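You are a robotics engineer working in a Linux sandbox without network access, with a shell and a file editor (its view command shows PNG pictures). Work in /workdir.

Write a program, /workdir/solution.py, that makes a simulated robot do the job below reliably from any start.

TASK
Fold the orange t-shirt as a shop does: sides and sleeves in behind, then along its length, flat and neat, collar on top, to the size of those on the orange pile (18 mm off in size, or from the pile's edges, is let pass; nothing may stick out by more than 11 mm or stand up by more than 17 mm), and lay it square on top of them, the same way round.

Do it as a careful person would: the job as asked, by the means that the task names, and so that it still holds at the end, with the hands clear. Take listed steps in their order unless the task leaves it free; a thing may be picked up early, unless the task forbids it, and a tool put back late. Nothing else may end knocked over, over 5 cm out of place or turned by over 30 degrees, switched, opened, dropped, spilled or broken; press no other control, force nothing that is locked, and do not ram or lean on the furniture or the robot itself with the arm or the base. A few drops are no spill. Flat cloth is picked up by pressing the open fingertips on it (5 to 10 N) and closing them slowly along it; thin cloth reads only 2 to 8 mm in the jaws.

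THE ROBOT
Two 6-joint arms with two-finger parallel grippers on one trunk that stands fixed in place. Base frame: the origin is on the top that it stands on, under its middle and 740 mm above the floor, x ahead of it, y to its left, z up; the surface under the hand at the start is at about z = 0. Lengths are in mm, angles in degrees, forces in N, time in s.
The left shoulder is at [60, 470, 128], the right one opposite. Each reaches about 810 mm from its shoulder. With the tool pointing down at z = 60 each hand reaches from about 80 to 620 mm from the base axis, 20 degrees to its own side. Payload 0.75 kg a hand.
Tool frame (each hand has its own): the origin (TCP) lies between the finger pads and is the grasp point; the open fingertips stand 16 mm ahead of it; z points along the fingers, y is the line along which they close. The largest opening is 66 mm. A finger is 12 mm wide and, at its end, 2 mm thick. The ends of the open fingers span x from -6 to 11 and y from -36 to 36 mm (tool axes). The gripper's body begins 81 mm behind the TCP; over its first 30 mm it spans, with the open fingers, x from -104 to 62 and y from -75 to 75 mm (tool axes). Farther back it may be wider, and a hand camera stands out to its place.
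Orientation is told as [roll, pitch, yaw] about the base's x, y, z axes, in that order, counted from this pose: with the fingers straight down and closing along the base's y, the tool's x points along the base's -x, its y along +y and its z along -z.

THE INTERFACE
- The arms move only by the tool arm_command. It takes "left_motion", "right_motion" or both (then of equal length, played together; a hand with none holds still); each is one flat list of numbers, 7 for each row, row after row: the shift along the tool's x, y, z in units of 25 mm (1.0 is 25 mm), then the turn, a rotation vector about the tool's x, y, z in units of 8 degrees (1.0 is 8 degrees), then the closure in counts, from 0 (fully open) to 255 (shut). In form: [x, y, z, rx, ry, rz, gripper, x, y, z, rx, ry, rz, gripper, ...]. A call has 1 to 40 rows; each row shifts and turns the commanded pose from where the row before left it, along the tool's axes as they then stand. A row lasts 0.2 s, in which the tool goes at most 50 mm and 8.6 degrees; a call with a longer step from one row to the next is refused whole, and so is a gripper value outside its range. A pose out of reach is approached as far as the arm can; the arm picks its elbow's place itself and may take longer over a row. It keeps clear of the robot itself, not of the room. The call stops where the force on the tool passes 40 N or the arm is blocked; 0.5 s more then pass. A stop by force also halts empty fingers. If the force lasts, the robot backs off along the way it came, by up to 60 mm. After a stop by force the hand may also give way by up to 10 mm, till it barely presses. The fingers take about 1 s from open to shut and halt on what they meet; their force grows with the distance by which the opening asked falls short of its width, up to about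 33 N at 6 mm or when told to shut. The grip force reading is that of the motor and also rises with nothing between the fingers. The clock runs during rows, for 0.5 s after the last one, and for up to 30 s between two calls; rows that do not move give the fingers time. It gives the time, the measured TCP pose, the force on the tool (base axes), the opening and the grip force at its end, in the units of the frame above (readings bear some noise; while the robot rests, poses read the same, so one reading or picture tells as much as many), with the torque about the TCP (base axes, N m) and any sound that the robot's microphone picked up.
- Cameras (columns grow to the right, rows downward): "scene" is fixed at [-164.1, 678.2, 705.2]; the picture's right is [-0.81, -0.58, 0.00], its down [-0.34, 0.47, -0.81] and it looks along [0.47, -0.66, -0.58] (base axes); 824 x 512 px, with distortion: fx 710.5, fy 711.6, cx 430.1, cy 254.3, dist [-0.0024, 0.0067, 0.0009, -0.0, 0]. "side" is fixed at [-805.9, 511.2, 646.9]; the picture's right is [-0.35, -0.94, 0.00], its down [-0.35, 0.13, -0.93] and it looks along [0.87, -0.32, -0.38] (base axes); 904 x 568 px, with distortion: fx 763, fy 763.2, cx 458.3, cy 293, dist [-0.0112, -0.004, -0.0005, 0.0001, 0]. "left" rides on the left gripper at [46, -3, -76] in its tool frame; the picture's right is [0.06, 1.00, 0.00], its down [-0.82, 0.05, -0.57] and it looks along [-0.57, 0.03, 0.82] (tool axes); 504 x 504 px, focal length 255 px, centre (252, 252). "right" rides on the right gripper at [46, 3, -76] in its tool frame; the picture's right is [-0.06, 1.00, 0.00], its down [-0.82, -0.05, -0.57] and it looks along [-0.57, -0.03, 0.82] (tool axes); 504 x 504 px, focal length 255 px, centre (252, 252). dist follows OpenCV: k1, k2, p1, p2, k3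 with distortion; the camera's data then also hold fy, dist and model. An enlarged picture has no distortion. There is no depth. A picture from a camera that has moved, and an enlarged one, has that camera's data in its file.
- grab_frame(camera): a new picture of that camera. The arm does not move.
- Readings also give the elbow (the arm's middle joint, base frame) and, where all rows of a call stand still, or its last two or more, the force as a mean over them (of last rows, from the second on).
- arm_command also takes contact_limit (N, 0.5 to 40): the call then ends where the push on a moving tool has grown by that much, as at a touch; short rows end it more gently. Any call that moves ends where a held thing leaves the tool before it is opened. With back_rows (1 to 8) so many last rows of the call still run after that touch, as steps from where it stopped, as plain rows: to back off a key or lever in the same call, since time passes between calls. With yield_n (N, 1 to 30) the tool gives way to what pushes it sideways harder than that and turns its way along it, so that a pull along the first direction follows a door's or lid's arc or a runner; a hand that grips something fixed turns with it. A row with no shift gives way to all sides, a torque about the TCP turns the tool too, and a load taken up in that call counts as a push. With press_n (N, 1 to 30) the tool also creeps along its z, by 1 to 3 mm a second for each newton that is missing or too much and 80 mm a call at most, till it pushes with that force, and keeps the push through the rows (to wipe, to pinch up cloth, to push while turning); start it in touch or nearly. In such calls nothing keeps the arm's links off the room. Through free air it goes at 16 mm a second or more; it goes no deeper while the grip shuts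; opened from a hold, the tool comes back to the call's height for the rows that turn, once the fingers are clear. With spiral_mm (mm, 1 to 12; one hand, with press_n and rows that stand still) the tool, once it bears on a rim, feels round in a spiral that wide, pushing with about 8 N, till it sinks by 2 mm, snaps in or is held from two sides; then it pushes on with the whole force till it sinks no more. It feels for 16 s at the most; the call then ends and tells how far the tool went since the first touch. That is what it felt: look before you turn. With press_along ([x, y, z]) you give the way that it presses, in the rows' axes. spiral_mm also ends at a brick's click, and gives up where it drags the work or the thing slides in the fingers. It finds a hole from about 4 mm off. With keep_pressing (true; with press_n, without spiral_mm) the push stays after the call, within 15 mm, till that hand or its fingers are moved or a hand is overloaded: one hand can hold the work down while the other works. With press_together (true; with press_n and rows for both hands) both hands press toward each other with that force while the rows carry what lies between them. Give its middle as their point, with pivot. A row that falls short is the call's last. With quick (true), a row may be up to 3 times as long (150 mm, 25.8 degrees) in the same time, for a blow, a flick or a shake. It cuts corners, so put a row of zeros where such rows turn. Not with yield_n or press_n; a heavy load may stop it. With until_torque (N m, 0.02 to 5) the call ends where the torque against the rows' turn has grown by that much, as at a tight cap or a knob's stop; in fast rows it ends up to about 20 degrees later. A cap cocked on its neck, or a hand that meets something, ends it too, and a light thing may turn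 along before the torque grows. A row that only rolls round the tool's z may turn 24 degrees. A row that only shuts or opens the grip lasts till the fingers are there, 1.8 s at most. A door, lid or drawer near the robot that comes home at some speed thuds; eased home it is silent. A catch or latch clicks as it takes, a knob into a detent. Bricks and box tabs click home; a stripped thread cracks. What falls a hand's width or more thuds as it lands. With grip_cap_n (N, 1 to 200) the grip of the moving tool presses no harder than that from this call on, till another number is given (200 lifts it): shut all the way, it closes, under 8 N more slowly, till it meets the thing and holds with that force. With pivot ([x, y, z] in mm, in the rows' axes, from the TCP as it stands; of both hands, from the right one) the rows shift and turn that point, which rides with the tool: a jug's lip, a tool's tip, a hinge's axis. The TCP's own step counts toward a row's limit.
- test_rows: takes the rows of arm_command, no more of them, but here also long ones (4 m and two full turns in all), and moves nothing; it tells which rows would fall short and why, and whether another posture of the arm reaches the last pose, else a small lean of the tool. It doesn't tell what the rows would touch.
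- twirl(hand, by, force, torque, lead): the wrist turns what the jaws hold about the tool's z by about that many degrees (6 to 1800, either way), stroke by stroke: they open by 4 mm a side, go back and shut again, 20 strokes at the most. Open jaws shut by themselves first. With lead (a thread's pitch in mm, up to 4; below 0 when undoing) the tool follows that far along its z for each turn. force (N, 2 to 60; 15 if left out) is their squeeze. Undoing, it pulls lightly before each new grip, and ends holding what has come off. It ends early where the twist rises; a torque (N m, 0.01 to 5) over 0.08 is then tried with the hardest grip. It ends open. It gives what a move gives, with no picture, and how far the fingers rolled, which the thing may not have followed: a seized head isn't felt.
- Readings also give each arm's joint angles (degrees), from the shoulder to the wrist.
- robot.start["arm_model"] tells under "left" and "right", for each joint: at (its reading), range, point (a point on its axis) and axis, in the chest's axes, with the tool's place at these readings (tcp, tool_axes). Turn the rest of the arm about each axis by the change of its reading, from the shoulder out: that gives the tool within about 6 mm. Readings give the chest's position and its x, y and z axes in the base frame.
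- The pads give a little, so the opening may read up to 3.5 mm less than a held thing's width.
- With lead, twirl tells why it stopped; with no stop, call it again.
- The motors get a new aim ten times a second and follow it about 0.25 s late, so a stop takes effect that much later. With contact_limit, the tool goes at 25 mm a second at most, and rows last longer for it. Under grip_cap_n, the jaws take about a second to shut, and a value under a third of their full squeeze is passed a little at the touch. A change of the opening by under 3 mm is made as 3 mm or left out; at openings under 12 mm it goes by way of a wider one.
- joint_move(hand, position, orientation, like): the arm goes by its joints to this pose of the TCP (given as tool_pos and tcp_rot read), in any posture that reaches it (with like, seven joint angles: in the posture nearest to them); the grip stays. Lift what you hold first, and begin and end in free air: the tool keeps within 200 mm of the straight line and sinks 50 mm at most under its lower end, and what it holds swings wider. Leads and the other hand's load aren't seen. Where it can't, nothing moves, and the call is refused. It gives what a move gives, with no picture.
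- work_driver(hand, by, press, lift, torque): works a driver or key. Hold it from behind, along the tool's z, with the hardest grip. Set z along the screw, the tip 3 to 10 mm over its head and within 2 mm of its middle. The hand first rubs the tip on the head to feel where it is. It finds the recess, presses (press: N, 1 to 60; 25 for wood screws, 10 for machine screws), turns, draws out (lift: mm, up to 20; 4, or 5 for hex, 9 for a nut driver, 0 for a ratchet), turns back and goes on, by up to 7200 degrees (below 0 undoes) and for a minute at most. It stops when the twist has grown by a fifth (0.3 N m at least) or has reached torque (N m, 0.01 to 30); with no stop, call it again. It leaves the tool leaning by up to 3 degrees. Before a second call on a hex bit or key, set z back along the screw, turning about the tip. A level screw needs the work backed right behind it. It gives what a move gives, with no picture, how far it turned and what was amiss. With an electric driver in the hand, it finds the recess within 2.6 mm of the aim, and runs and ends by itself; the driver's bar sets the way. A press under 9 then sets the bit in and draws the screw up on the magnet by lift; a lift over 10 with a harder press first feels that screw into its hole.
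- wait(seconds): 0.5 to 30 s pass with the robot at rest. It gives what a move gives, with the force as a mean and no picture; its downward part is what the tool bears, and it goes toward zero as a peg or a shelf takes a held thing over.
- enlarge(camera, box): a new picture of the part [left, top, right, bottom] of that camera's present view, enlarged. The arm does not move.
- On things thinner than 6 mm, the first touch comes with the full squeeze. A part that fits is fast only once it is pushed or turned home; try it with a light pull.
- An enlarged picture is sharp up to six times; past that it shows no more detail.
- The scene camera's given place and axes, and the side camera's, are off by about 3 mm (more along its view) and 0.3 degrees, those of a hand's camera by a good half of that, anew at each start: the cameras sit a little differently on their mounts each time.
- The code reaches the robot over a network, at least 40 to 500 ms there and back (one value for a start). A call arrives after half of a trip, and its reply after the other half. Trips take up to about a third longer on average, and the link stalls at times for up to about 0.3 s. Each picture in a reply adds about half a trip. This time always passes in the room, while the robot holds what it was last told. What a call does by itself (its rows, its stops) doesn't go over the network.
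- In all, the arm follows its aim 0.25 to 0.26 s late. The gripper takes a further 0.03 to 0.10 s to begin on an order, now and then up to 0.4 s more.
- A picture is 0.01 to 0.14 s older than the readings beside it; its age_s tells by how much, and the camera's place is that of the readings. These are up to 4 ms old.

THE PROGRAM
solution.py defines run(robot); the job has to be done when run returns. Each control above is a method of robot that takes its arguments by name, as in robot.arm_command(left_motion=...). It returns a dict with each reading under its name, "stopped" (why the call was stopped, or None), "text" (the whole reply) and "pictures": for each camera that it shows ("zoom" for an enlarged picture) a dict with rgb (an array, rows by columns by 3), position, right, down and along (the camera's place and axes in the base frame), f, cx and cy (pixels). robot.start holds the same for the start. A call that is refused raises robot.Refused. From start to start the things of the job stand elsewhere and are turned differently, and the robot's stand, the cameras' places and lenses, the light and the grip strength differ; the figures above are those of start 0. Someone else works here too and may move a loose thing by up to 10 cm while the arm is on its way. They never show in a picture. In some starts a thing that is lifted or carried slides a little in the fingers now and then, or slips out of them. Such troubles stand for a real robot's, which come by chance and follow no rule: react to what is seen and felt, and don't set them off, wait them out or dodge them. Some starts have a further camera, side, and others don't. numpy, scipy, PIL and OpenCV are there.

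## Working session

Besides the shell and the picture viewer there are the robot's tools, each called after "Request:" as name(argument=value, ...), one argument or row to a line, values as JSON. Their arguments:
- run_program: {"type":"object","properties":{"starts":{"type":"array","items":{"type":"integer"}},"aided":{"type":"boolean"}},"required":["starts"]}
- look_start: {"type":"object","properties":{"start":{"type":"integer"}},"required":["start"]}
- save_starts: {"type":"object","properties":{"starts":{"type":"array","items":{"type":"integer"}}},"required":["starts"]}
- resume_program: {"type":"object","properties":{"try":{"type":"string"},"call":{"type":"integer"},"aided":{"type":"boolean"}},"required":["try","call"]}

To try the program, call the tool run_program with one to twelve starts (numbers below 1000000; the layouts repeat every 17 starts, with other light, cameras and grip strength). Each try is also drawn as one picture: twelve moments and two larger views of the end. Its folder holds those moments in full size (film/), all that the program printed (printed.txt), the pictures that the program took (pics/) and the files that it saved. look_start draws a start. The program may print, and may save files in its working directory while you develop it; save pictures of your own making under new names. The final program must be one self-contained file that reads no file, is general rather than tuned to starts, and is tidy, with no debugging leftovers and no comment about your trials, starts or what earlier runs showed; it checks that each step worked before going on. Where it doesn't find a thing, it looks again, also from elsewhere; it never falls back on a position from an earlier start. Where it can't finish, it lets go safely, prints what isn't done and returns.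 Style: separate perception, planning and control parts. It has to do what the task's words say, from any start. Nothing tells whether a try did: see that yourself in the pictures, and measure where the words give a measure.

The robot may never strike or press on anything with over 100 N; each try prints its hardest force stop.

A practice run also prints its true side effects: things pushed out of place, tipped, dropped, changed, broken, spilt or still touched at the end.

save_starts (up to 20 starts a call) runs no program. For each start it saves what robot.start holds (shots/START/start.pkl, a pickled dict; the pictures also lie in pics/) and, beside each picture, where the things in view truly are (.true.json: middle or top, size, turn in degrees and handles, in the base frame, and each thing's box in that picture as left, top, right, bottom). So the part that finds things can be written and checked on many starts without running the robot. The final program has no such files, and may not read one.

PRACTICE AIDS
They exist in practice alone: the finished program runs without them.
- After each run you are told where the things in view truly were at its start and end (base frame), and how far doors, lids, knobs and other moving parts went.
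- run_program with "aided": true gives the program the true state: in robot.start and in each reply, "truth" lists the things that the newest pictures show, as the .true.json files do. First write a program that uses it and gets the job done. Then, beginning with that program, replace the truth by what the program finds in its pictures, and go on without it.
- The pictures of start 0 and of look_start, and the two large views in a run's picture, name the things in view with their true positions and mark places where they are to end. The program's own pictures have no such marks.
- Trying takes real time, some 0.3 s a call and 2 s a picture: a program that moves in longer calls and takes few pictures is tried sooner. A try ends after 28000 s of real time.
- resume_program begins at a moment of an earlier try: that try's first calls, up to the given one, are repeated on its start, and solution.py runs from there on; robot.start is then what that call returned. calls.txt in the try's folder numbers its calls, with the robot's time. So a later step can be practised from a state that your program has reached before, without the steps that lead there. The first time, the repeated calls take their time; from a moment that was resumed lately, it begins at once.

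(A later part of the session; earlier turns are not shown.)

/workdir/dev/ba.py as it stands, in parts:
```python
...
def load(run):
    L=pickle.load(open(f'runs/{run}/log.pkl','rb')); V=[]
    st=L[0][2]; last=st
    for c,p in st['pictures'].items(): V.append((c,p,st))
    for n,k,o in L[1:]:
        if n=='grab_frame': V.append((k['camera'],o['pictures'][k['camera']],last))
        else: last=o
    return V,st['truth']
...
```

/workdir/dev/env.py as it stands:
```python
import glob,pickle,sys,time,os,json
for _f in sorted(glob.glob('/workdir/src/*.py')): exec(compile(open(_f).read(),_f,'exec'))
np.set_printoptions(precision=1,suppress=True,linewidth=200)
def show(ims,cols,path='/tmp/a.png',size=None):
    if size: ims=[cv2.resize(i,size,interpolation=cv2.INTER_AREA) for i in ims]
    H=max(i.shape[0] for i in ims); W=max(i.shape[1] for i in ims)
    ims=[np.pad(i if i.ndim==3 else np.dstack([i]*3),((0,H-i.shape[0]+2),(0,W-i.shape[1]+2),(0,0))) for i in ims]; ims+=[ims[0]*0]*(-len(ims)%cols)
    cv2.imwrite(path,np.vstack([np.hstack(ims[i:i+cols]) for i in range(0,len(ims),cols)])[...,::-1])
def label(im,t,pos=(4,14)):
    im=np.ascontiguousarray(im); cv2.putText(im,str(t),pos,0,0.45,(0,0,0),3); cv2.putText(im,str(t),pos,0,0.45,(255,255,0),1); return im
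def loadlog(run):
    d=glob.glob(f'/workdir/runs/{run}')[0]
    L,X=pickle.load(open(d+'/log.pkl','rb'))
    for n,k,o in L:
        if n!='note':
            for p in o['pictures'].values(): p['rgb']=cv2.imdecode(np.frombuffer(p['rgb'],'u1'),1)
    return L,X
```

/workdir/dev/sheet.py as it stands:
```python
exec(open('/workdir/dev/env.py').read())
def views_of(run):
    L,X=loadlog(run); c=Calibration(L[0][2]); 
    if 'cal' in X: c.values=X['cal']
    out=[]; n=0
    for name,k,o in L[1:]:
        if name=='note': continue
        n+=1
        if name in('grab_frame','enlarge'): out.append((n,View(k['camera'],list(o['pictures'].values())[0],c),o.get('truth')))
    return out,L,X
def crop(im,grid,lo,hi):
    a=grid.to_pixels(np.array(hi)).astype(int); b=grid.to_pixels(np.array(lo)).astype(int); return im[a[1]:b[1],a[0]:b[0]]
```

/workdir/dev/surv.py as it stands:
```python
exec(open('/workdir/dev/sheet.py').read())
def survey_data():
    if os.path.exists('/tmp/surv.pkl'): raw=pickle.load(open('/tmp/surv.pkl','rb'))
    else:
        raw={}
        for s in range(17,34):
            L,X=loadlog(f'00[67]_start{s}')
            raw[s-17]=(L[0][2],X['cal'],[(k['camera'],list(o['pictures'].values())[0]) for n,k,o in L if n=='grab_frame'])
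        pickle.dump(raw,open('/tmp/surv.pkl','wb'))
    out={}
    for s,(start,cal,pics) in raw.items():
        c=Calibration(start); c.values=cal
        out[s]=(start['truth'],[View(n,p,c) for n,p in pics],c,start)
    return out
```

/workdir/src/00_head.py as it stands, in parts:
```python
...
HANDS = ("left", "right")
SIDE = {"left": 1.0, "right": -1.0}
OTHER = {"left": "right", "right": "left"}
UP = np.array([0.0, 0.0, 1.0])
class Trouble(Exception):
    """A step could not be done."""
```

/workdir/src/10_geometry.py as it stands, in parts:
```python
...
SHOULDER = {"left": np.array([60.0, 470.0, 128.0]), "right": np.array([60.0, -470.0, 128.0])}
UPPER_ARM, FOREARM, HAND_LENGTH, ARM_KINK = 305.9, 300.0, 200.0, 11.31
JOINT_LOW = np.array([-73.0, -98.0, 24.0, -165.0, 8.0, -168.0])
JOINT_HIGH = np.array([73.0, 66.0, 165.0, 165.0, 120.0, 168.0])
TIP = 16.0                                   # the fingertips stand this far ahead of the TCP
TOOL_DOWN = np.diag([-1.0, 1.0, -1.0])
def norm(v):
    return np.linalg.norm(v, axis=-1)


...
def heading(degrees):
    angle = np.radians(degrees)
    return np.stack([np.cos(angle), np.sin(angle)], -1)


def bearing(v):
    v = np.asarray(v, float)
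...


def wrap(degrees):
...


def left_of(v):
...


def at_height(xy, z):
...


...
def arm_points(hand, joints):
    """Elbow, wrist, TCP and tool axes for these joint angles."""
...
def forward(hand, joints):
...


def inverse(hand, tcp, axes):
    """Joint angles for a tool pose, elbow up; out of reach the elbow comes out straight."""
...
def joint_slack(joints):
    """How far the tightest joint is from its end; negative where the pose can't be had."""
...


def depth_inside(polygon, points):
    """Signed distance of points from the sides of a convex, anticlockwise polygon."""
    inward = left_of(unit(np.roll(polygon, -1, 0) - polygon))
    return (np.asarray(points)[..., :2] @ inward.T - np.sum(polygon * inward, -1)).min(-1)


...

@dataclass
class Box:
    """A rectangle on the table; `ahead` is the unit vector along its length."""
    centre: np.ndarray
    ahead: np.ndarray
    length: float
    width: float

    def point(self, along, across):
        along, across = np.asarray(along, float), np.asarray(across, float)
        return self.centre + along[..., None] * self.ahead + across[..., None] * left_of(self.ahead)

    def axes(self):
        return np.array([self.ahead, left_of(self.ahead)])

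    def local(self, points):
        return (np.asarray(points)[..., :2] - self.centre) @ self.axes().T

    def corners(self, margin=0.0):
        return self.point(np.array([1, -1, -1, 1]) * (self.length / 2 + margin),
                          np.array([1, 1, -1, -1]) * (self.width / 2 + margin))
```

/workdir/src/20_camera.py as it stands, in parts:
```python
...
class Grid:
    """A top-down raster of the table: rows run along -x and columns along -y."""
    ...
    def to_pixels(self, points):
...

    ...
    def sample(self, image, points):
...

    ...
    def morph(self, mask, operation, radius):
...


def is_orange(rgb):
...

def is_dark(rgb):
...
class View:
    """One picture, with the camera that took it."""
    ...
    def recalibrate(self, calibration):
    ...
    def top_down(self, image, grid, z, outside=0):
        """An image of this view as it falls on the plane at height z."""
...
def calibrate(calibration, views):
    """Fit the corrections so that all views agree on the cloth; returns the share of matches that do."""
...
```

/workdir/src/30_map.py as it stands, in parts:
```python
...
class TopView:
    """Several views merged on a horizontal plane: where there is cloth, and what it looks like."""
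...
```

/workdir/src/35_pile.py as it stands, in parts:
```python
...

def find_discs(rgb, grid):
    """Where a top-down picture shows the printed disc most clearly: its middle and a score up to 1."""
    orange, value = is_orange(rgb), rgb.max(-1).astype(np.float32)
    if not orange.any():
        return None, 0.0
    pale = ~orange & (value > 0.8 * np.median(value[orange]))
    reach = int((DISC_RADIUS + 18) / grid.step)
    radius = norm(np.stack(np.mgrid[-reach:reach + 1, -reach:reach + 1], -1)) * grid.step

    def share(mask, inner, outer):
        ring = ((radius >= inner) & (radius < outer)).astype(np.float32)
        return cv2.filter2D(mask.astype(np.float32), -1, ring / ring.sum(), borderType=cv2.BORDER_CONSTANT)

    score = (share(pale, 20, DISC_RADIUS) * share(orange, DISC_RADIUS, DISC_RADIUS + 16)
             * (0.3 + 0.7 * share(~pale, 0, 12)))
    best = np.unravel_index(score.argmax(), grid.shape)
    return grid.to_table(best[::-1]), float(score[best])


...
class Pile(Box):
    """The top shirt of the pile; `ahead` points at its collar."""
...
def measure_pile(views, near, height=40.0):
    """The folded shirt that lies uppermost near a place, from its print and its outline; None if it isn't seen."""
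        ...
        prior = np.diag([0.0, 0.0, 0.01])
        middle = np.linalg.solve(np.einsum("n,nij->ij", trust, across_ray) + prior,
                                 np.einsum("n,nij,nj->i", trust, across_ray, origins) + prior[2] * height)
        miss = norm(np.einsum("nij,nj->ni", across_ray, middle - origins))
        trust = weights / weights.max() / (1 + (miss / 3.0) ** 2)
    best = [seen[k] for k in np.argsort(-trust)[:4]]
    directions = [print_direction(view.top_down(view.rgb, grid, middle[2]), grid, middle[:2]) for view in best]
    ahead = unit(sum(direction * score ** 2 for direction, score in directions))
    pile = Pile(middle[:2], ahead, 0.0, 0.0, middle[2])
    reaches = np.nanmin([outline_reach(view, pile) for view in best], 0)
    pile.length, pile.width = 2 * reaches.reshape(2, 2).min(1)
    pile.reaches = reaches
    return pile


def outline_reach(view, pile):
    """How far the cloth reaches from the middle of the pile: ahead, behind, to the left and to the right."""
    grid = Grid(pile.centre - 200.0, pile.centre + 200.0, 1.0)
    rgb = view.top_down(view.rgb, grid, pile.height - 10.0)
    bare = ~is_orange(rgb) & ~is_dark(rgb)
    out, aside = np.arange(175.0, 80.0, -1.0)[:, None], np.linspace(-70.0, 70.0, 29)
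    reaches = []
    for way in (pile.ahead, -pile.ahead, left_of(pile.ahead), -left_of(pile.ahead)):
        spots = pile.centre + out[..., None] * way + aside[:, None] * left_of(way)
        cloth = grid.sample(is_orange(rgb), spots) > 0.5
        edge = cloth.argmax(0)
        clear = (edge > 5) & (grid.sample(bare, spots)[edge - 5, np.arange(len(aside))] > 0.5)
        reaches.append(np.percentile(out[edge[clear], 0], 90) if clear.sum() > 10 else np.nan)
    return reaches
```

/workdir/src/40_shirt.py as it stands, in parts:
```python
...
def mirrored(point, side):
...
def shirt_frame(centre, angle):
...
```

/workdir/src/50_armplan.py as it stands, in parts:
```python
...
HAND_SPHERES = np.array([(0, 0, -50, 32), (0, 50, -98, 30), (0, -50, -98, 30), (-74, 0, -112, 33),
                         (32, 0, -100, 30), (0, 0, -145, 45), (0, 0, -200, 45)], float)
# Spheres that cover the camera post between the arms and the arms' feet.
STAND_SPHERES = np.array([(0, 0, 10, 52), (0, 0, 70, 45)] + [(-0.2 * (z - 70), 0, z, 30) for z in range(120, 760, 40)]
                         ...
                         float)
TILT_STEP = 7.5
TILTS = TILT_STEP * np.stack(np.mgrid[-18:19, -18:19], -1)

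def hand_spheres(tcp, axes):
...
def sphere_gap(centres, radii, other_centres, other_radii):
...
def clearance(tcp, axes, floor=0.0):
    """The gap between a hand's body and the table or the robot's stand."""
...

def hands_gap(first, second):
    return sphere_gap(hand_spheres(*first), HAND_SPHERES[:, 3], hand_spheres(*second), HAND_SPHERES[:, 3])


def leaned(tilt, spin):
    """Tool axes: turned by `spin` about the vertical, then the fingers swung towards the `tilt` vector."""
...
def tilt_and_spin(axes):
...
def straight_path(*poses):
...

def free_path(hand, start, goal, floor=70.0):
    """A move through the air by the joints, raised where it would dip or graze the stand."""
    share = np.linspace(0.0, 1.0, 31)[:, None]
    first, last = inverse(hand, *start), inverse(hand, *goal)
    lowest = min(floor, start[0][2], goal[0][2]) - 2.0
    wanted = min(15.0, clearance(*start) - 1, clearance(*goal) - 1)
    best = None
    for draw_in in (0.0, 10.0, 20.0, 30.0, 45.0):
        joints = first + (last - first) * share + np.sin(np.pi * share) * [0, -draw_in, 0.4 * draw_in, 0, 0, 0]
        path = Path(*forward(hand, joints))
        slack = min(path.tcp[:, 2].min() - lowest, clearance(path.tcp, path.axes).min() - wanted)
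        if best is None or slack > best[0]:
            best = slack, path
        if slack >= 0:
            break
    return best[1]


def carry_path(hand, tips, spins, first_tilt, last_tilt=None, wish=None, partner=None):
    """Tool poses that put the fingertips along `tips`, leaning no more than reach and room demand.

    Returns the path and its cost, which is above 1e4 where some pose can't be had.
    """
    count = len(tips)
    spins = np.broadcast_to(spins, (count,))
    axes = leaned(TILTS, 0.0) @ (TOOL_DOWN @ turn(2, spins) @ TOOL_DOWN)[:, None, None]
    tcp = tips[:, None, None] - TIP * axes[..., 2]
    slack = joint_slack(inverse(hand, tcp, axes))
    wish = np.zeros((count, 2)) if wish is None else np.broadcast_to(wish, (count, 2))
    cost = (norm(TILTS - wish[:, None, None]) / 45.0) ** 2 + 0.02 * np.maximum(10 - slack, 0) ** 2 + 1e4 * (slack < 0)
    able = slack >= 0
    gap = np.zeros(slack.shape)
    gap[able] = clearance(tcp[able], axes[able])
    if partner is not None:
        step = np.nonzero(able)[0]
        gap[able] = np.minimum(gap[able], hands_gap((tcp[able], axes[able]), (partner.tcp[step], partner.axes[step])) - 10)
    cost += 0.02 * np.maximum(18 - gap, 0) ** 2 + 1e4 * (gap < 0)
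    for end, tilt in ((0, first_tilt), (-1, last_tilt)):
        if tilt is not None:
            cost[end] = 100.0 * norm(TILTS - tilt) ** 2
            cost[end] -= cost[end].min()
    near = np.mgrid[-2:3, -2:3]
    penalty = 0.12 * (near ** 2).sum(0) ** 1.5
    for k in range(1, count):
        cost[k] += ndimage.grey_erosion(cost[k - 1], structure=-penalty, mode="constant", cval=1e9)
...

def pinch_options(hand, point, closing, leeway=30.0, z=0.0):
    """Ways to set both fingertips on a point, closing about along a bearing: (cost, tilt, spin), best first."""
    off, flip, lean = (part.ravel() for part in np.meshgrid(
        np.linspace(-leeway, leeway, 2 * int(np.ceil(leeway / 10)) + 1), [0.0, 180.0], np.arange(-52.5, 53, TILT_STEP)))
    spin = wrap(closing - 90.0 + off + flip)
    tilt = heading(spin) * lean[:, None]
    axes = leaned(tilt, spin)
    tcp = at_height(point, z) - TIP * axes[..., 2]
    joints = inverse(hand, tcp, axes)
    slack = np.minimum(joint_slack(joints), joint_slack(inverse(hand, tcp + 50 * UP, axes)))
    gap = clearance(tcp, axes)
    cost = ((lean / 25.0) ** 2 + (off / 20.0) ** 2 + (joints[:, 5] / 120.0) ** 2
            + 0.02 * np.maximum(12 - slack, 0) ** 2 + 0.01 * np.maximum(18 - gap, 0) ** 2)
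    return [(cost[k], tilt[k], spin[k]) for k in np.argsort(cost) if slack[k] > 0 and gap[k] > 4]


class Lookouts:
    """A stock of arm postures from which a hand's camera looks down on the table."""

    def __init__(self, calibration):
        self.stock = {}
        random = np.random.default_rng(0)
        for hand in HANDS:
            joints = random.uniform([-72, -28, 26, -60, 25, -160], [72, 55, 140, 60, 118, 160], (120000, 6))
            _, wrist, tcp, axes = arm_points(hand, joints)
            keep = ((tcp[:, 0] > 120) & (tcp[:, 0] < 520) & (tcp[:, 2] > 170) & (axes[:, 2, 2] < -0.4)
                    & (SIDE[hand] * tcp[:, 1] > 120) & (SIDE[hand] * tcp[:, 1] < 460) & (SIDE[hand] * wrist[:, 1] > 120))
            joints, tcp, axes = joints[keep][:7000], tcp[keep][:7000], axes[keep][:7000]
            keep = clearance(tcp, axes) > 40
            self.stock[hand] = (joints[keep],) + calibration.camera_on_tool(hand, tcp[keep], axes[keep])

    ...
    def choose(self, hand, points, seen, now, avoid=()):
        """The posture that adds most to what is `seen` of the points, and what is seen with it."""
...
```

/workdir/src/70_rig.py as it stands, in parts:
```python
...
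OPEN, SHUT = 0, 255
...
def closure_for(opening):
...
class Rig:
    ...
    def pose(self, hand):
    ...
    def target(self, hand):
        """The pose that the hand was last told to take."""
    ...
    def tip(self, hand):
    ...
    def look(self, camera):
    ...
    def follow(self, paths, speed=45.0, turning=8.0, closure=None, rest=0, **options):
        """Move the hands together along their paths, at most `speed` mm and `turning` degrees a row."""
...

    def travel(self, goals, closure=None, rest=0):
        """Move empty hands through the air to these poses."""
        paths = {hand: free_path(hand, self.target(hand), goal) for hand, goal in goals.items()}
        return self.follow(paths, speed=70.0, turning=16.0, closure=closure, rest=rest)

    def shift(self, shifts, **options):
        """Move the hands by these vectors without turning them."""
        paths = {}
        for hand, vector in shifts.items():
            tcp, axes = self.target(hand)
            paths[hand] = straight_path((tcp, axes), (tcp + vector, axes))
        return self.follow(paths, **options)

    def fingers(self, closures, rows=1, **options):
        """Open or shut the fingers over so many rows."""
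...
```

View /tmp/a.png

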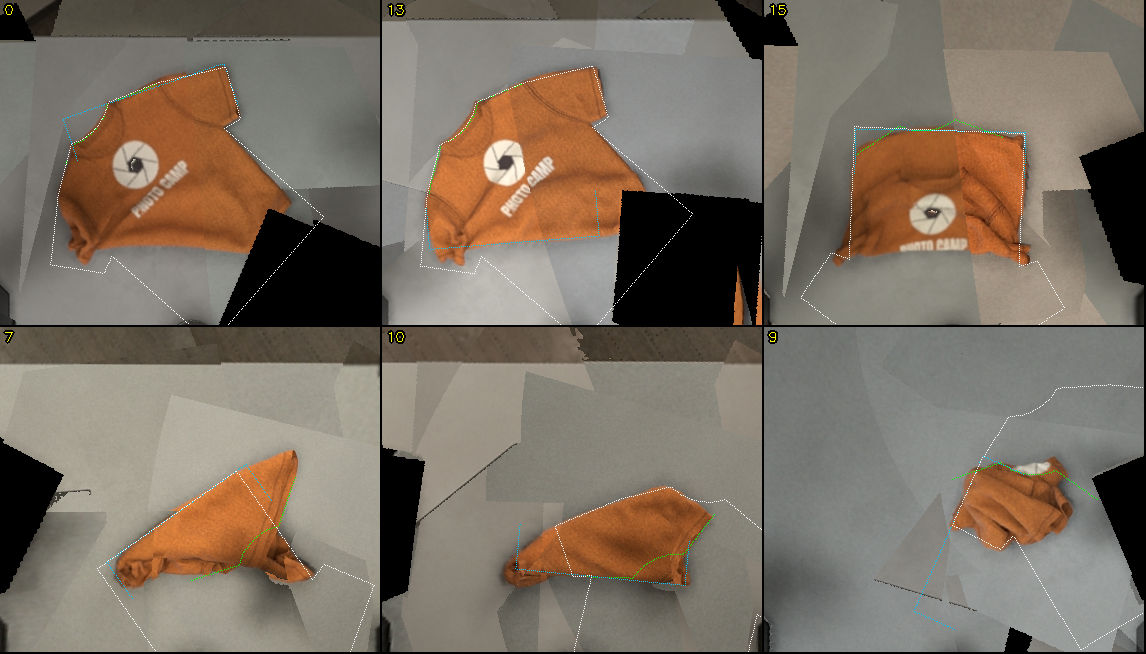

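```bash
cd /workdir; python3 - <<'E'
p='src/50_armplan.py'; s=open(p).read()
s=s.replace('''def hands_gap(first, second):
    return sphere_gap(hand_spheres(*first), HAND_SPHERES[:, 3], hand_spheres(*second), HAND_SPHERES[:, 3])
''','''def arm_spheres(hand, tcp, axes):
    """The middles of the spheres that cover a hand and its forearm."""
    elbow, wrist = arm_points(hand, inverse(hand, tcp, axes))[:2]
    forearm = wrist[..., None, :] + np.array([[0.2], [0.45], [0.7], [0.95]]) * (elbow - wrist)[..., None, :]
    return np.concatenate([hand_spheres(tcp, axes), forearm], -2)


def arms_gap(first, second):
    return sphere_gap(first, ARM_RADII, second, ARM_RADII)
''')
s=s.replace('''# Spheres that cover the camera post''','''ARM_RADII = np.r_[HAND_SPHERES[:, 3], [42.0] * 4]
# Spheres that cover the camera post''')
s=s.replace('''    if partner is not None:
        step = np.nonzero(able)[0]
        gap[able] = np.minimum(gap[able], hands_gap((tcp[able], axes[able]), (partner.tcp[step], partner.axes[step])) - 10)
''','''    if partner is not None:
        others = arm_spheres(OTHER[hand], partner.tcp, partner.axes)[np.nonzero(able)[0]]
        gap[able] = np.minimum(gap[able], arms_gap(arm_spheres(hand, tcp[able], axes[able]), others) - 10)
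''')
s=s.replace('''        slack = min(path.tcp[:, 2].min() - lowest, clearance(path.tcp, path.axes).min() - wanted)
''','''        slack = min(path.tcp[:, 2].min() - lowest, clearance(path.tcp, path.axes).min() - wanted,
                    wrist_reach(joints).min() - 60.0)
''')
s=s.replace('''def free_path(''','''def wrist_reach(joints):
    """How far the wrist is out from the shoulder's upright axis."""
    return (UPPER_ARM * np.sin(np.radians(joints[..., 1] + ARM_KINK))
            + FOREARM * np.sin(np.radians(joints[..., 1] + joints[..., 2])))


def free_path(''')
s=s.replace("& (SIDE[hand] * wrist[:, 1] > 120))","& (SIDE[hand] * wrist[:, 1] > 120)\n                    & (wrist_reach(joints) > 140))")
a=s.index('def pinch_options'); b=s.index('class Lookouts')
s=s[:a]+'''@dataclass
class Pinch:
    """A place to pinch, and the bearing along which the fingers should close, give or take `leeway`."""
    point: np.ndarray
    closing: float
    leeway: float = 45.0

    def options(self, hand):
        """Ways to set both fingertips down there, as (cost, tilt, spin): the best for each way round the hand."""
        off, flip, lean = (part.ravel() for part in np.meshgrid(
            np.linspace(-self.leeway, self.leeway, 2 * int(np.ceil(self.leeway / 7.5)) + 1), [0.0, 180.0],
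            np.arange(-60.0, 61.0, TILT_STEP / 2)))
        spin = wrap(self.closing - 90.0 + off + flip)
        tilt = heading(spin) * lean[:, None]
        axes = leaned(tilt, spin)
        tcp = self.point - TIP * axes[..., 2]
        joints = inverse(hand, tcp, axes)
        slack = np.minimum(joint_slack(joints), joint_slack(inverse(hand, tcp + 50 * UP, axes)))
        gap = clearance(tcp, axes, self.point[2])
        cost = ((lean / 25.0) ** 2 + (off / 30.0) ** 2 + (joints[:, 5] / 120.0) ** 2
                + 0.02 * np.maximum(10 - slack, 0) ** 2 + 0.01 * np.maximum(18 - gap, 0) ** 2)
        cost[(slack < 0) | (gap < 4)] = np.inf
        best = [np.where(flip == way, cost, np.inf).argmin() for way in (0.0, 180.0)]
        return sorted(((cost[k], tilt[k], spin[k]) for k in set(best) if np.isfinite(cost[k])), key=lambda option: option[0])

    def cost(self, hand):
        return min([option[0] for option in self.options(hand)], default=np.inf)


def plan_carry(routes, starts, turns, ends=None):
    """Paths for one or both hands along their fingertip routes, and the cost of them.

    `starts` gives each hand's possible first (cost, tilt, spin); `turns` is how far the cloth has turned at each point.
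    """
    best = None, np.inf
    for order in itertools.permutations(routes):
        paths, total, partner = {}, 0.0, None
        for hand in order:
            found = None, np.inf
            for share, (cost, tilt, spin) in itertools.product((1.0, 0.5, 0.0), starts[hand]):
                cost = cost + (1 - share) * np.abs(turns).max()
                if cost < found[1] and (share == 1.0 or found[1] > IMPOSSIBLE / 50):
                    path, effort = carry_path(hand, routes[hand], spin + share * turns, tilt,
                                              wish=(ends or {}).get(hand), partner=partner)
                    found = min(found, (path, cost + effort), key=lambda option: option[1])
            partner = paths[hand] = found[0]
            total += found[1]
        if total < best[1]:
            best = paths, total
        if best[1] < IMPOSSIBLE / 50:
            break
    return best


'''+s[b:]
s=s.replace("TILT_STEP = 7.5\n","IMPOSSIBLE = 1e4                             # the cost of a pose that can't be had\nTILT_STEP = 7.5\n")
s=s.replace("1e4 * (slack < 0)","IMPOSSIBLE * (slack < 0)").replace("1e4 * (gap < 0)","IMPOSSIBLE * (gap < 0)").replace("above 1e4 where","above IMPOSSIBLE where")
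open(p,'w').write(s)
p='src/10_geometry.py'; s=open(p).read()
s=s.replace("np.array([-73.0,","np.array([-74.0,").replace("np.array([73.0,","np.array([74.0,")
s=s.replace('''def depth_inside''','''def ease(share):
    share = np.clip(share, 0.0, 1.0)
    return share * share * (3 - 2 * share)


def depth_inside''')
open(p,'w').write(s)
E
cat > src/55_site.py <<'E'


# =============================================================================
# Planning: where to lay the cloth
# =============================================================================

class Reach:
    """How hard a place is for a hand: about the lean in degrees that it takes at the table, over 60 if it's too far."""
    HEIGHTS = np.arange(10.0, 611.0, 120.0)

    def __init__(self):
        self.grid = Grid((-200.0, -700.0), (900.0, 700.0), 20.0)
        self.strain = np.array([self._layer(z) for z in self.HEIGHTS])

    def _layer(self, z):
        tips = at_height(self.grid.points(), z)
        outward = bearing(tips - SHOULDER["left"])
        most = np.interp(z, [10.0, 250.0, 450.0], [60.0, 95.0, 115.0])
        strain = np.full(self.grid.shape, np.nan)
        for lean, aside in itertools.product(np.linspace(0.0, most, 13), (0, -35, 35, -70, 70, 180)):
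            todo = np.isnan(strain) & (norm(tips - SHOULDER["left"]) < 830)
            axes = leaned(heading(outward[todo] + aside) * lean, outward[todo])
            tcp = tips[todo] - TIP * axes[..., 2]
            able = joint_slack(inverse("left", tcp, axes) * [1, 1, 1, 1, 1, 0]) > 1.5
            able[able] = clearance(tcp[able], axes[able]) > 6
            strain[todo] = np.where(able, lean * 60.0 / most, np.nan)
        beyond = ndimage.distance_transform_edt(np.isnan(strain)) * self.grid.step
        return np.where(np.isnan(strain), 58.0 + 0.5 * beyond, strain)

    def __call__(self, hand, points):
        column, row = np.moveaxis(self.grid.to_pixels(points[..., :2] * [1, SIDE[hand]]), -1, 0)
        level = (points[..., 2] - self.HEIGHTS[0]) / (self.HEIGHTS[1] - self.HEIGHTS[0])
        return ndimage.map_coordinates(self.strain, [level, row, column], order=1, mode="nearest")


class Placements:
    """Many ways to lay a frame on the table, to be costed all at once."""

    def __init__(self, step=14.0, angles=np.arange(0.0, 360.0, 7.5)):
        x, y, angle = (part.ravel() for part in np.meshgrid(np.arange(130.0, 590.0, step), np.arange(-252.0, 253.0, step), angles))
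        self.centre, self.angle, self.ahead = np.column_stack([x, y]), angle, heading(angle)

    def points(self, local):
        """Points given as (along, across, height), for every placement."""
        along, across, height = np.asarray(local, float).T
        flat = self.centre[:, None] + along[:, None] * self.ahead[:, None] + across[:, None] * left_of(self.ahead)[:, None]
        return at_height(flat, height)

    def best(self, cost):
        index = cost.argmin()
        return shirt_frame(self.centre[index], self.angle[index]), cost[index]


class Site:
    """The free part of the table, and the best places on it for each job."""

    def __init__(self, table, pile, reach):
        self.table, self.pile, self.reach = table, pile, reach
        self.grid = Grid((-400.0, -800.0), (1100.0, 800.0), 10.0)
        points = self.grid.points()
        self.to_edge = depth_inside(table, points)
        stand = [norm(points) - 48.0] + [norm(points - SHOULDER[hand][:2]) - 110.0 for hand in HANDS]
        self.to_things = np.min(stand + [-depth_inside(pile.corners(), points)], 0)
        self.placements = Placements()
        self._folding_cost = None

    def crowding(self, points, from_things, from_edge):
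        """A cost for points that are nearer than this to things or to the table's edge."""
        near = np.maximum(from_things - self.grid.sample(self.to_things, points), 0).max(-1)
        over = np.maximum(from_edge - self.grid.sample(self.to_edge, points), 0).max(-1)
        return (near / 15.0) ** 2 + (over / 15.0) ** 2

    def strain(self, hand, local):
        return (self.reach(hand, self.placements.points(local)).max(1) / 40.0) ** 4

    def pair_strain(self, first, second):
        """The strain of two hands on two sets of points, shared out the better way."""
        return np.min([self.strain(hand, first) + self.strain(OTHER[hand], second) for hand in HANDS], 0)

    def folding_cost(self):
        """How ill each placement of the flat shirt suits the folds."""
        if self._folding_cost is None:
            half = self.pile.width / 2
            cloth = np.vstack([PATTERN.points[::12], PATTERN_POLYGON, 0.6 * PATTERN.points[::40]])
            grips = np.array([mirrored(grip, side) for grip in (HEM_GRIP, SLEEVE_GRIP) for side in (1, -1)])
            cost = self.crowding(self.placements.points(at_height(cloth, 0.0)), 22.0, -20.0)
            cost += self.crowding(self.placements.points(at_height(grips, 0.0)), 45.0, 35.0)
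            for side in (1, -1):
                cost += self.pair_strain(*([(along, side * across, 10), (along, side * (2 * half - across), 10)]
                                           for along, across in (HEM_GRIP, SLEEVE_GRIP)))
            hem = HEM_GRIP[0]
            cost += np.min([0.004 * pull + self.pair_strain(*(
                [(hem, across, 10), (-pull - 100 * (pull > 0), across, 240), (-hem - pull, across, 10)] for across in (80, -80)))
                for pull in (0, 75, 150)], 0)
            self._folding_cost = cost
        return self._folding_cost

    def laying_cost(self, hand, grip, depth):
        """The cost of laying cloth that `hand` holds at `grip` and the other hand at its mirror image."""
        way = 1.0 if grip[0] >= 0 else -1.0
        cost = 0.0
        for who, side in ((hand, 1), (OTHER[hand], -1)):
            cost = cost + self.strain(who, [(grip[0] - way * part * depth, side * grip[1], 10 + part * depth) for part in (0, 0.5, 1)])
        left_hand_at = left_of(self.placements.ahead) * np.sign(grip[1]) * SIDE[hand]
        return cost + (np.maximum(np.abs(wrap(bearing(left_hand_at) - 90.0)) - 65.0, 0) / 10.0) ** 2

    def for_flat_shirt(self, hand, grip):
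        """Where to lay the shirt when `hand` holds that point of its pattern."""
        return self.placements.best(self.folding_cost() + self.laying_cost(hand, grip, hanging_depth(grip)))

    def for_shaking_out(self, span, depth=330.0):
        """Where to lay cloth held at two far corners: their middle and the way to draw it."""
        half = span / 2
        cloth = [(0, across, 0) for across in np.linspace(-half, half, 7)]
        cloth += [(-part * depth, across * half, 0) for part in (0.35, 0.7, 1.0) for across in np.linspace(-1, 1, 5) * (1.05 - 0.45 * part)]
        cost = self.crowding(self.placements.points(cloth), 10.0, 0.0) / 4
        cost += self.crowding(self.placements.points([(-0.55 * depth, across, 0) for across in (-190, 0, 190)]), 50.0, 60.0) / 2
        cost += self.pair_strain([(-60, 170, 10), (-270, 130, 10)], [(-60, -170, 10), (-270, -130, 10)])
        return self.placements.best(cost + np.minimum(*(self.laying_cost(hand, np.array([0.0, half]), depth) for hand in HANDS)))[0]

    def for_drawing_out(self, hand, length=560.0):
        """Where to draw out cloth that hangs from one hand: the place of its tail and the way to go."""
        run = length - 70.0
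        cost = self.strain(hand, [(0, 0, length + 30), (run / 2, 0, length / 2), (run, 0, 80)]) / 2
        cost += self.strain(OTHER[hand], [(-20, 0, 10), (60, 60, 10), (60, -60, 10), (140, 0, 10)]) * 3
        cost += self.crowding(self.placements.points([(along, 0, 0) for along in (0, 80, 160)]), 110.0, 100.0) / 6
        cost += self.crowding(self.placements.points([(along, 0, 0) for along in np.linspace(200, run, 5)]), 50.0, 60.0) / 40
        cost += 2.0 * (1 - SIDE[hand] * self.placements.ahead[:, 1]) ** 2
        return self.placements.best(cost)[0]
E
cat > src/52_routes.py <<'E'


# =============================================================================
# Planning: the fingertips' routes
# =============================================================================

INSET = 10.0                                 # how far inside its edge the cloth is pinched
HEM_GRIP = HEM_CORNER + [INSET, -INSET]
SLEEVE_GRIP = np.array([143.0, 196.0])
SHOULDER_GRIP = np.array([190.0, 125.0])


def hanging_depth(grip):
    """How far the shirt hangs down from a grip at one of its ends."""
    return SHIRT_LENGTH / 2 + abs(grip[0])


def laying_routes(tips, ends, way, depth, run_up=40.0, lift=14, descent=10):
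    """Routes that lift the cloth till it hangs free, then draw it along `way` while they lower it to `ends`.

    Returns the routes, and how far the line between the hands has turned at each of their points.
    """
    hands = list(tips)
    first, last = np.array([tips[hand] for hand in hands]), np.array([ends[hand] for hand in hands])
    top = last.mean(0) - at_height(way, 0.0) * (depth + run_up)
    top[2] = depth + 30.0 + min(last[0, 2], 10.0)
    share = np.linspace(0.0, 1.0, lift + 1)
    middle = first.mean(0) + (top - first.mean(0)) * np.column_stack([share, share, np.sin(share * np.pi / 2)])
    middle = np.vstack([middle, np.linspace(top, last.mean(0), descent + 1)[1:]])
    share = np.r_[ease(share * 1.15), np.ones(descent)]
    arm, final_arm = first[0] - first.mean(0), last[0] - last.mean(0)
    facing = SIDE[hands[0]] * 90.0
    turns = share * (wrap(bearing(final_arm) - facing) - wrap(bearing(arm) - facing)) * (len(hands) - 1)
    length = norm(arm[:2]) + share * (norm(final_arm[:2]) - norm(arm[:2]))
    arms = at_height(heading(bearing(arm) + turns) * length[:, None], arm[2] * (1 - share))
    return {hand: middle + sign * arms for hand, sign in zip(hands, (1, -1))}, turns


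def folding_route(start, end, height, count=13):
    """An arch from a pinch to where that bit of cloth is to lie once it is folded over."""
    share = np.linspace(0.0, 1.0, count)[:, None]
    peak = 1 - np.sqrt((2 * share - 1) ** 2 + 0.04)
    return start + (end - start) * share + UP * height * (peak - peak[0]) / (peak.max() - peak[0])
E
python3 - <<'E'
p='/workdir/src/70_rig.py'; s=open(p).read()
a=s.index('    def travel('); b=s.index('    def shift(')
s=s[:a]+'''    def travel(self, goals, closure=None, rest=0):
        """Move empty hands through the air to these poses, one after the other if they would meet."""
        paths = {hand: free_path(hand, self.target(hand), goal, floor=110.0) for hand, goal in goals.items()}
        turns = [list(paths)]
        if len(paths) == 2:
            spheres = {hand: arm_spheres(hand, path.tcp, path.axes) for hand, path in paths.items()}
            if arms_gap(*spheres.values())[3:-3].min() < 5.0:
                first = max(paths, key=lambda hand: min(arms_gap(spheres[hand], spheres[OTHER[hand]][0]).min(),
                                                        arms_gap(spheres[hand][-1], spheres[OTHER[hand]]).min()))
                turns = [[first], [OTHER[first]]]
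        return all([self.follow({hand: paths[hand] for hand in hands}, speed=70.0, turning=16.0, closure=closure, rest=rest)
                    for hands in turns])

'''+s[b:]
open(p,'w').write(s)
E
cat > src/75_skills.py <<'E'


class Handler:
    """What the hands can do with cloth: look at it, pinch it, carry it and let it go."""
    OPENING = 26.0
    PRESS_DEPTH = 5.0                        # how far below the surface the soft arm is sent, to press on it
    HOVER = 18.0

    def __init__(self, rig):
        self.rig = rig
        self.lookouts = Lookouts(rig.calibration)
        self.holding = set()

    def look_at(self, points, rounds=1, hands=HANDS, used=None):
        """Pictures of these points, from places that differ."""
        rig, seen, views = self.rig, np.zeros(len(points)), []
        used = {hand: [] for hand in hands} if used is None else used
        for _ in range(rounds):
            goals = {}
            for hand in hands:
                joints, seen = self.lookouts.choose(hand, points, seen, rig.joints(hand), used[hand])
                used[hand].append(joints)
                goals[hand] = forward(hand, joints)
            rig.travel(goals, closure={hand: OPEN for hand in hands}, rest=1)
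            views += [rig.look(hand) for hand in hands]
        return views

    def start_of(self, hand):
        """A holding hand's fingertips, and its posture as the only way to begin a path."""
        tcp, axes = self.rig.target(hand)
        return tcp + TIP * axes[:, 2], [(0.0,) + tilt_and_spin(axes)]

    def aim_error(self, hand, pose):
        return pose[0] + TIP * pose[1][:, 2] - self.rig.tip(hand)

    def pinch(self, poses, opening=OPENING):
        """Set the open fingertips down in these poses, press, and close them; raises Trouble if one stays empty."""
        rig = self.rig
        goals = {hand: (tcp + 55.0 * UP, axes) for hand, (tcp, axes) in poses.items()}
        for hand in set(HANDS) - set(poses) - self.holding:
            goals[hand] = parked(hand)
        rig.travel(goals, closure={hand: closure_for(opening) for hand in poses})
        rig.follow({hand: straight_path(rig.target(hand), (tcp + self.HOVER * UP, axes)) for hand, (tcp, axes) in poses.items()},
                   speed=25.0)
        rig.shift({hand: self.aim_error(hand, pose) - self.PRESS_DEPTH * UP for hand, pose in poses.items()}, speed=12.0)
        high = {hand: -self.aim_error(hand, pose)[2] - 4.0 for hand, pose in poses.items()}
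        if max(high.values()) > 0:
            rig.shift({hand: -UP * (excess + 3.0) for hand, excess in high.items() if excess > 0}, speed=12.0)
        rig.fingers({hand: SHUT for hand in poses})
        self.holding |= set(poses)
        trace("pinched", *[x for h in poses for x in (h, self.aim_error(h, poses[h]), rig.gap(h), tilt_and_spin(poses[h][1])[0])])
        self.check_hold()

    def check_hold(self):
        empty = [hand for hand in self.holding if self.rig.gap(hand) < 0.8]
        if empty:
            raise Trouble("the %s hand holds no cloth" % empty[0])

    def carry(self, paths, speed=40.0, rest=0):
        done = self.rig.follow(paths, speed=speed, rest=rest)
        self.check_hold()
        if not done:
            raise Trouble("the arms were stopped on their way")

    def settle(self, paths, sink):
        """Take out the arms' lag at the end of their paths, and go this much lower."""
        self.rig.shift({hand: self.aim_error(hand, (path.tcp[-1], path.axes[-1])) - sink * UP for hand, path in paths.items()},
                       speed=12.0)

    def let_go(self, hands=None, opening=30.0):
        hands = list(self.holding if hands is None else hands)
        if hands:
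            self.rig.fingers({hand: closure_for(opening) for hand in hands})
            self.holding -= set(hands)
            paths = {}
            for hand in hands:
                tip, ((_, tilt, spin),) = self.start_of(hand)
                paths[hand] = carry_path(hand, np.linspace(tip, tip + 70.0 * UP, 5), spin, tilt, wish=tilt)[0]
            self.rig.follow(paths, speed=30.0)


def parked(hand):
    """A pose on the hand's own side, out of the other one's way."""
    return np.array([330.0, SIDE[hand] * 450.0, 260.0]), TOOL_DOWN
E
cat > /tmp/v.py <<'E'
exec(open('/workdir/dev/env.py').read())
W=pickle.load(open('dev/worlds.pkl','rb'))
t=time.time(); R=Reach(); print('reach',time.time()-t)
g=Grid((-150,-700),(850,700),5.0); ims=[]
for s,(tab,pc,pa,heap) in W.items():
    t=time.time(); S=Site(tab,Pile(pc,pa,235,208,35),R)
    im=np.zeros(g.shape+(3,),np.uint8); im[g.sample(np.minimum(S.to_edge,S.to_things),g.points())>0 if 0 else S.grid.sample(np.minimum(S.to_edge,S.to_things),g.points())>0]=90
    txt=''
    for grip,h,c in ((SHOULDER_GRIP,'left',(255,160,0)),(SHOULDER_GRIP,'right',(0,255,0)),(HEM_GRIP,'left',None),(HEM_GRIP,'right',None)):
        f,cost=S.for_flat_shirt(h,grip); txt+=f' | {cost:.1f} {f.centre} {bearing(f.ahead):.0f}'
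        if c: cv2.polylines(im,[g.to_pixels(f.point(*PATTERN_POLYGON.T)).astype(np.int32)],True,c,1)
    f=S.for_shaking_out(520); cv2.polylines(im,[g.to_pixels(f.point([0,0,-330,-330],[260,-260,-150,150])).astype(np.int32)],True,(80,120,255),1)
    for h in HANDS:
        f=S.for_drawing_out(h); a,b=g.to_pixels(f.point([0,490],[0,0])).astype(int); cv2.arrowedLine(im,tuple(a),tuple(b),(255,255,255),1,tipLength=0.05)
    print(s,txt,round(time.time()-t,1)); ims.append(label(im,s))
show(ims,5)
E
python3 /tmp/v.py
```

```text
reach 0.47789788246154785
0  | 4.3 [396.  70.] 0 | 7.6 [312.  70.] 135 | 6.8 [396.  42.] -8 | 9.7 [326.  42.] 135 1.6
1  | 5.4 [326. -14.] -53 | 10.7 [284.  28.] 150 | 25.6 [270. -28.] 0 | 9.6 [284.  28.] 150 1.4
2  | 10.3 [382.  70.] -8 | 7.3 [326.  84.] 135 | 12.0 [382.  70.] -8 | 11.6 [354.  56.] 120 1.5
3  | 5.8 [340.  28.] -45 | 12.0 [298.   0.] -142 | 18.8 [326.  42.] -38 | 8.5 [298.   0.] -142 1.5
4  | 5.4 [354. -14.] -45 | 9.6 [284.  28.] 158 | 9.0 [340.   0.] -22 | 8.7 [284.  28.] 158 1.5
5  | 5.1 [368. -42.] 0 | 13.6 [284. -42.] -158 | 6.9 [368. -42.] 0 | 12.6 [284. -42.] -158 1.6
6  | 4.0 [340.   0.] 53 | 5.7 [312. -14.] -150 | 7.6 [340.  14.] -15 | 4.3 [312.   0.] -150 1.7
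7  | 1.3 [410. -14.] -8 | 2.6 [354.   0.] 180 | 3.9 [382.   0.] 7 | 1.5 [354.   0.] 180 1.5
8  | 2.0 [396. -28.] 7 | 6.4 [312. -42.] -150 | 4.3 [382. -28.] 7 | 5.5 [312. -42.] -150 1.5
9  | 1.2 [424.   0.] 0 | 2.6 [354.   0.] 180 | 3.9 [382.   0.] 7 | 1.5 [354.   0.] 180 1.6
10  | 1.4 [410. -14.] -8 | 2.6 [354.   0.] 180 | 3.9 [382.   0.] 7 | 1.5 [354.   0.] 180 1.7
11  | 25.5 [312. -28.] -15 | 20.8 [200. -42.] 180 | 27.3 [312. -28.] -15 | 18.2 [200. -42.] 180 1.5
12  | 4.0 [340.   0.] 53 | 5.4 [312.  14.] -158 | 7.0 [340.  14.] -15 | 3.9 [312.  14.] -158 1.7
13  | 6.0 [396.  56.] -8 | 7.3 [326.  98.] 135 | 8.2 [382.  56.] -8 | 7.0 [354.  56.] 135 1.6
14  | 5.8 [340.  28.] -45 | 7.4 [312.  84.] 135 | 18.5 [340.  56.] -38 | 6.5 [298.  42.] -150 1.4
15  | 1.2 [424.   0.] 0 | 2.6 [354.   0.] 180 | 3.9 [382.   0.] 7 | 1.5 [354.   0.] 180 1.5
16  | 4.0 [340.   0.] 53 | 6.2 [312. -42.] -142 | 7.8 [340. -14.] -22 | 4.8 [326. -28.] -142 1.4
```

View /tmp/a.png

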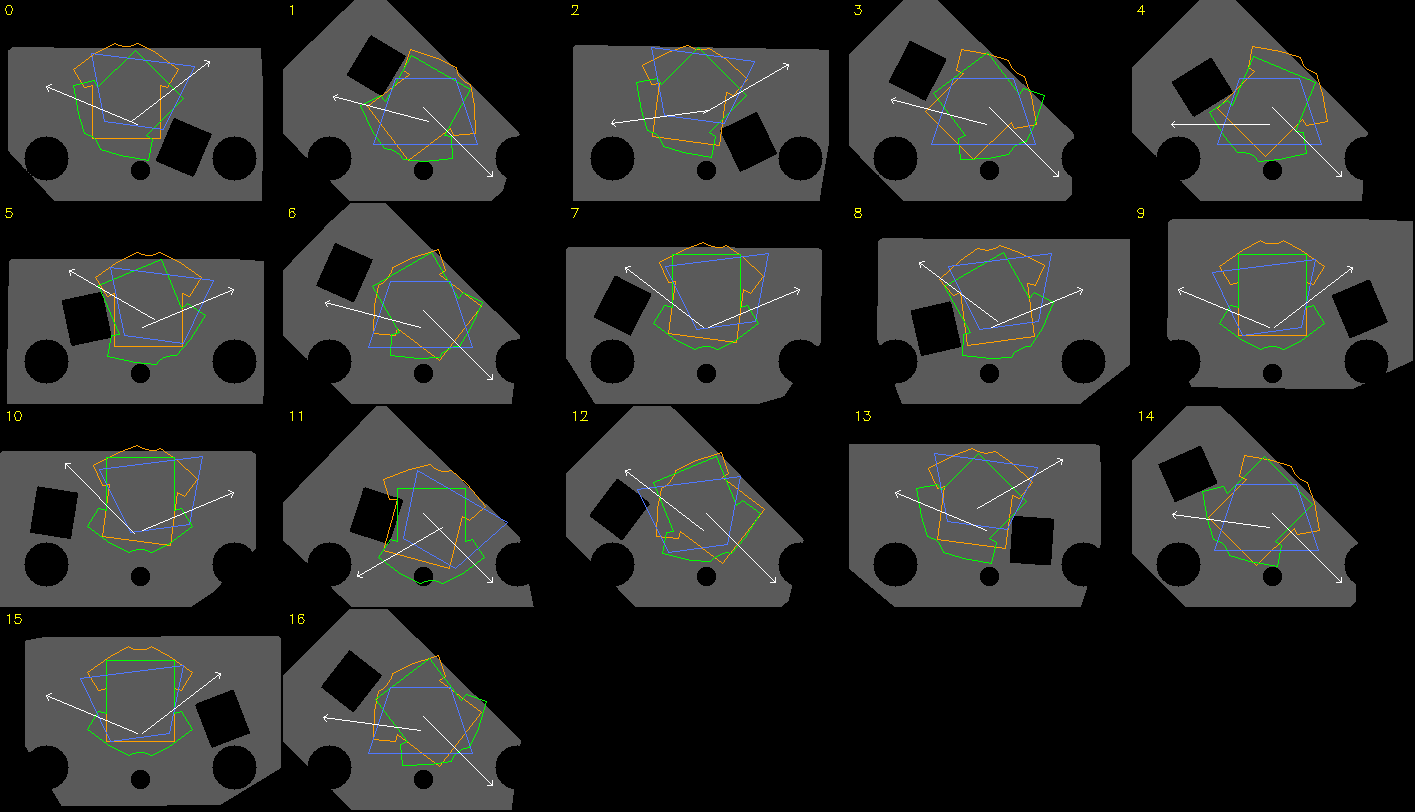

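```bash
cd /workdir; python3 - <<'E'
p='src/35_pile.py'; s=open(p).read()
a=s.index('    pile = Pile(middle[:2], ahead')
s=s[:a]+'''    pile = Pile(middle[:2], ahead, 0.0, 0.0, middle[2])
    slants = np.array([edge_lines(view, pile)[1:, 1] for view in best])
    if np.isfinite(slants).any():
        pile.ahead = heading(bearing(ahead) + np.nanmedian(slants))
    reaches = np.fmin.reduce([edge_lines(view, pile)[:, 0] for view in best])
    if np.isnan(reaches).any():
        return None
    pile.centre = pile.point((reaches[0] - reaches[1]) / 2, (reaches[2] - reaches[3]) / 2)
    pile.length, pile.width = reaches.reshape(2, 2).sum(1)
    return pile


def edge_lines(view, pile):
    """The cloth's edges ahead of, behind, left and right of the pile's middle: how far out, and how slanted."""
    grid = Grid(pile.centre - 200.0, pile.centre + 200.0, 1.0)
    rgb = view.top_down(view.rgb, grid, pile.height - 10.0)
    orange = is_orange(rgb)
    bare = ~orange & ~is_dark(rgb)
    out, aside = np.arange(175.0, 80.0, -1.0), np.linspace(-75.0, 75.0, 31)
    lines = np.full((4, 2), np.nan)
    for line, way in zip(lines, (pile.ahead, -pile.ahead, left_of(pile.ahead), -left_of(pile.ahead))):
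        spots = pile.centre + out[:, None, None] * way + aside[:, None] * left_of(way)
        edge = (grid.sample(orange, spots) > 0.5).argmax(0)
        clear = (edge > 5) & (grid.sample(bare, spots)[edge - 5, np.arange(len(aside))] > 0.5)
        if clear.sum() > 15:
            line[:] = np.percentile(out[edge[clear]], 90), -np.degrees(np.polyfit(aside[clear], out[edge[clear]], 1)[0])
    return lines


def find_pile_and_shirt(views):
    """The middle of the pile (the squarest patch of cloth with the print on it) and the places that the rest covers."""
    grid = Grid((-250.0, -750.0), (900.0, 750.0), 3.0)
    top = TopView(views, grid, 25.0)
    labels, count = ndimage.label(grid.morph(top.cloth, cv2.MORPH_OPEN, 9))
    patches = [labels == label for label in range(1, count + 1) if np.sum(labels == label) * grid.step ** 2 > 8000]

    def pile_likeness(patch):
        _, sides, _ = cv2.minAreaRect(np.argwhere(patch).astype(np.float32))
        near = grid.morph(patch, cv2.MORPH_DILATE, 20)
        return patch.sum() / np.prod(sides) + find_disc(top.rgb * near[..., None], grid)[1]

    if len(patches) < 2:
        return None
    patches.sort(key=pile_likeness)
    return grid.points()[patches[-1]].mean(0), grid.points()[max(patches[:-1], key=np.sum)]
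'''
s=s.replace("find_discs","find_disc")
open(p,'w').write(s)
E
cat > /tmp/v.py <<'E'
exec(open('/workdir/dev/surv.py').read())
D=survey_data()
for s,(T,V,c,st) in D.items():
    c.values=c.values*0
    for v in V: v.recalibrate(c)
    H=[v for v in V if v.name in HANDS]; t=time.time()
    r=find_pile_and_shirt(H[:6]+[View('scene',st['pictures']['scene'],c)])
    fixed=[View(n,p,c) for n,p in st['pictures'].items() if n not in HANDS]
    ag=calibrate(c,H+fixed)
    P=Box(np.array(T[1]['centre'][:2]),heading(T[1]['yaw']+90),244,215)
    if r is None: print(s,'none'); continue
    p=measure_pile(H,r[0])
    print(s,round(ag,2),len(fixed),P.local(r[0]),r[1].mean(0)-T[0]['centre'][:2],'|',P.local(p.centre),round(p.height,1),round(wrap(bearing(p.ahead)-bearing(P.ahead)),1),round(p.length),round(p.width),round(time.time()-t,1))
E
python3 /tmp/v.py
```

```text
0 0.91 2 [  9.  -23.3] [-13.1  18.1] | [5.  1.4] 34.4 -1.4 234 210 2.9
1 0.94 2 [ 0.2 -7.8] [ 9.2 -6.8] | [5.4 1.2] 31.7 -3.3 234 210 2.9
2 0.7 2 [31.2 -9.8] [-3.8 -7.3] | [-1.5  0.5] 35.6 -4.2 231 211 2.6
3 0.92 2 [ 16.1 -22.6] [14.9 -4.9] | [ 3.4 -2.6] 30.7 -2.1 236 209 3.2
4 0.95 2 [ 38.5 -18.2] [30.   3.7] | [-2.9 -3.1] 36.2 -3.0 234 210 3.1
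5 0.95 2 [-6.4 -0. ] [-4.   5.4] | [1.9 0.3] 34.8 -3.7 235 210 2.7
6 0.89 2 [28.8 -3.4] [  5.  -14.1] | [ 3.2 -2.8] 32.4 -2.4 238 208 3.4
7 0.95 2 [36.9 -8.9] [3.1 3.5] | [-5.4 -1.6] 35.9 -2.5 234 211 3.1
8 0.93 2 [24.9  7.8] [ 7.8 -4.2] | [1.3 0.2] 34.6 -3.2 231 211 2.8
9 0.93 2 [ 25.  -15.3] [1.  2.9] | [-2.  -1.1] 39.0 -1.3 234 210 2.7
10 0.82 2 [56.5  1.2] [ 1.3 -1.7] | [-3.6 -2. ] 33.1 -3.5 239 211 3.2
11 0.77 2 [20.5 12. ] [ -4.1 -14.7] | [ 1.7 -0.5] 34.5 -2.1 234 210 2.6
12 0.95 2 [  6.3 -33.8] [10.4 -4.6] | [-0.7 -0.9] 34.8 -3.0 234 209 2.9
13 0.93 2 [18.7  5.3] [ 5.6 -0.8] | [-3.5  1.4] 34.3 -3.3 234 212 2.8
14 0.92 2 [ 21.6 -17.2] [-6.6  1.4] | [-0.1  4.3] 35.1 -3.0 232 210 3.2
15 0.69 2 [ -3.6 -21.5] [-9.4 -5.2] | [ 3.1 -0.3] 33.8 -1.4 233 204 2.3Traceback (most recent call last):
  File "/tmp/v.py", line 13, in <module>
    print(s,round(ag,2),len(fixed),P.local(r[0]),r[1].mean(0)-T[0]['centre'][:2],'|',P.local(p.centre),round(p.height,1),round(wrap(bearing(p.ahead)-bearing(P.ahead)),1),round(p.length),round(p.width),round(time.time()-t,1))
                                                                                             ^^^^^^^^
AttributeError: 'NoneType' object has no attribute 'centre'
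```

```bash
cd /workdir; cat > /tmp/v.py <<'E'
exec(open('/workdir/dev/surv.py').read())
D=survey_data()
T,V,c,st=D[16]; H=[v for v in V if v.name in HANDS]
r=find_pile_and_shirt(H[:6]); print(r[0],T[1]['centre'])
g=Grid(r[0]-230,r[0]+230,1.5); ims=[]
P=Pile(np.array(T[1]['centre'][:2]),heading(T[1]['yaw']+90),244,215,35)
for v in H:
    im=v.top_down(v.rgb,g,40); d=find_disc(im,g); ims.append(label(im,round(d[1],2))); print(edge_lines(v,P)[:,0])
show(ims,7,size=(200,200))
E
python3 /tmp/v.py
```

```text
[491.6 367.7] [491.0, 360.0, 31.0]
[126. 118.  98. 110.]
[115. 116.  nan 118.]
[125. 117.  98. 112.]
[118. 116.  nan 118.]
[125.4 118.   99.  109. ]
[115. 123.  nan 121.]
[121. 117.  99. 110.]
[115. 117.  nan 123.]
[ nan 117. 102. 111.]
[116. 115.  nan 121.]
[121.4 118.    nan 117. ]
[115. 117.  nan 120.]
[116.  118.  101.  108.5]
[115. 117.  nan 117.]
```

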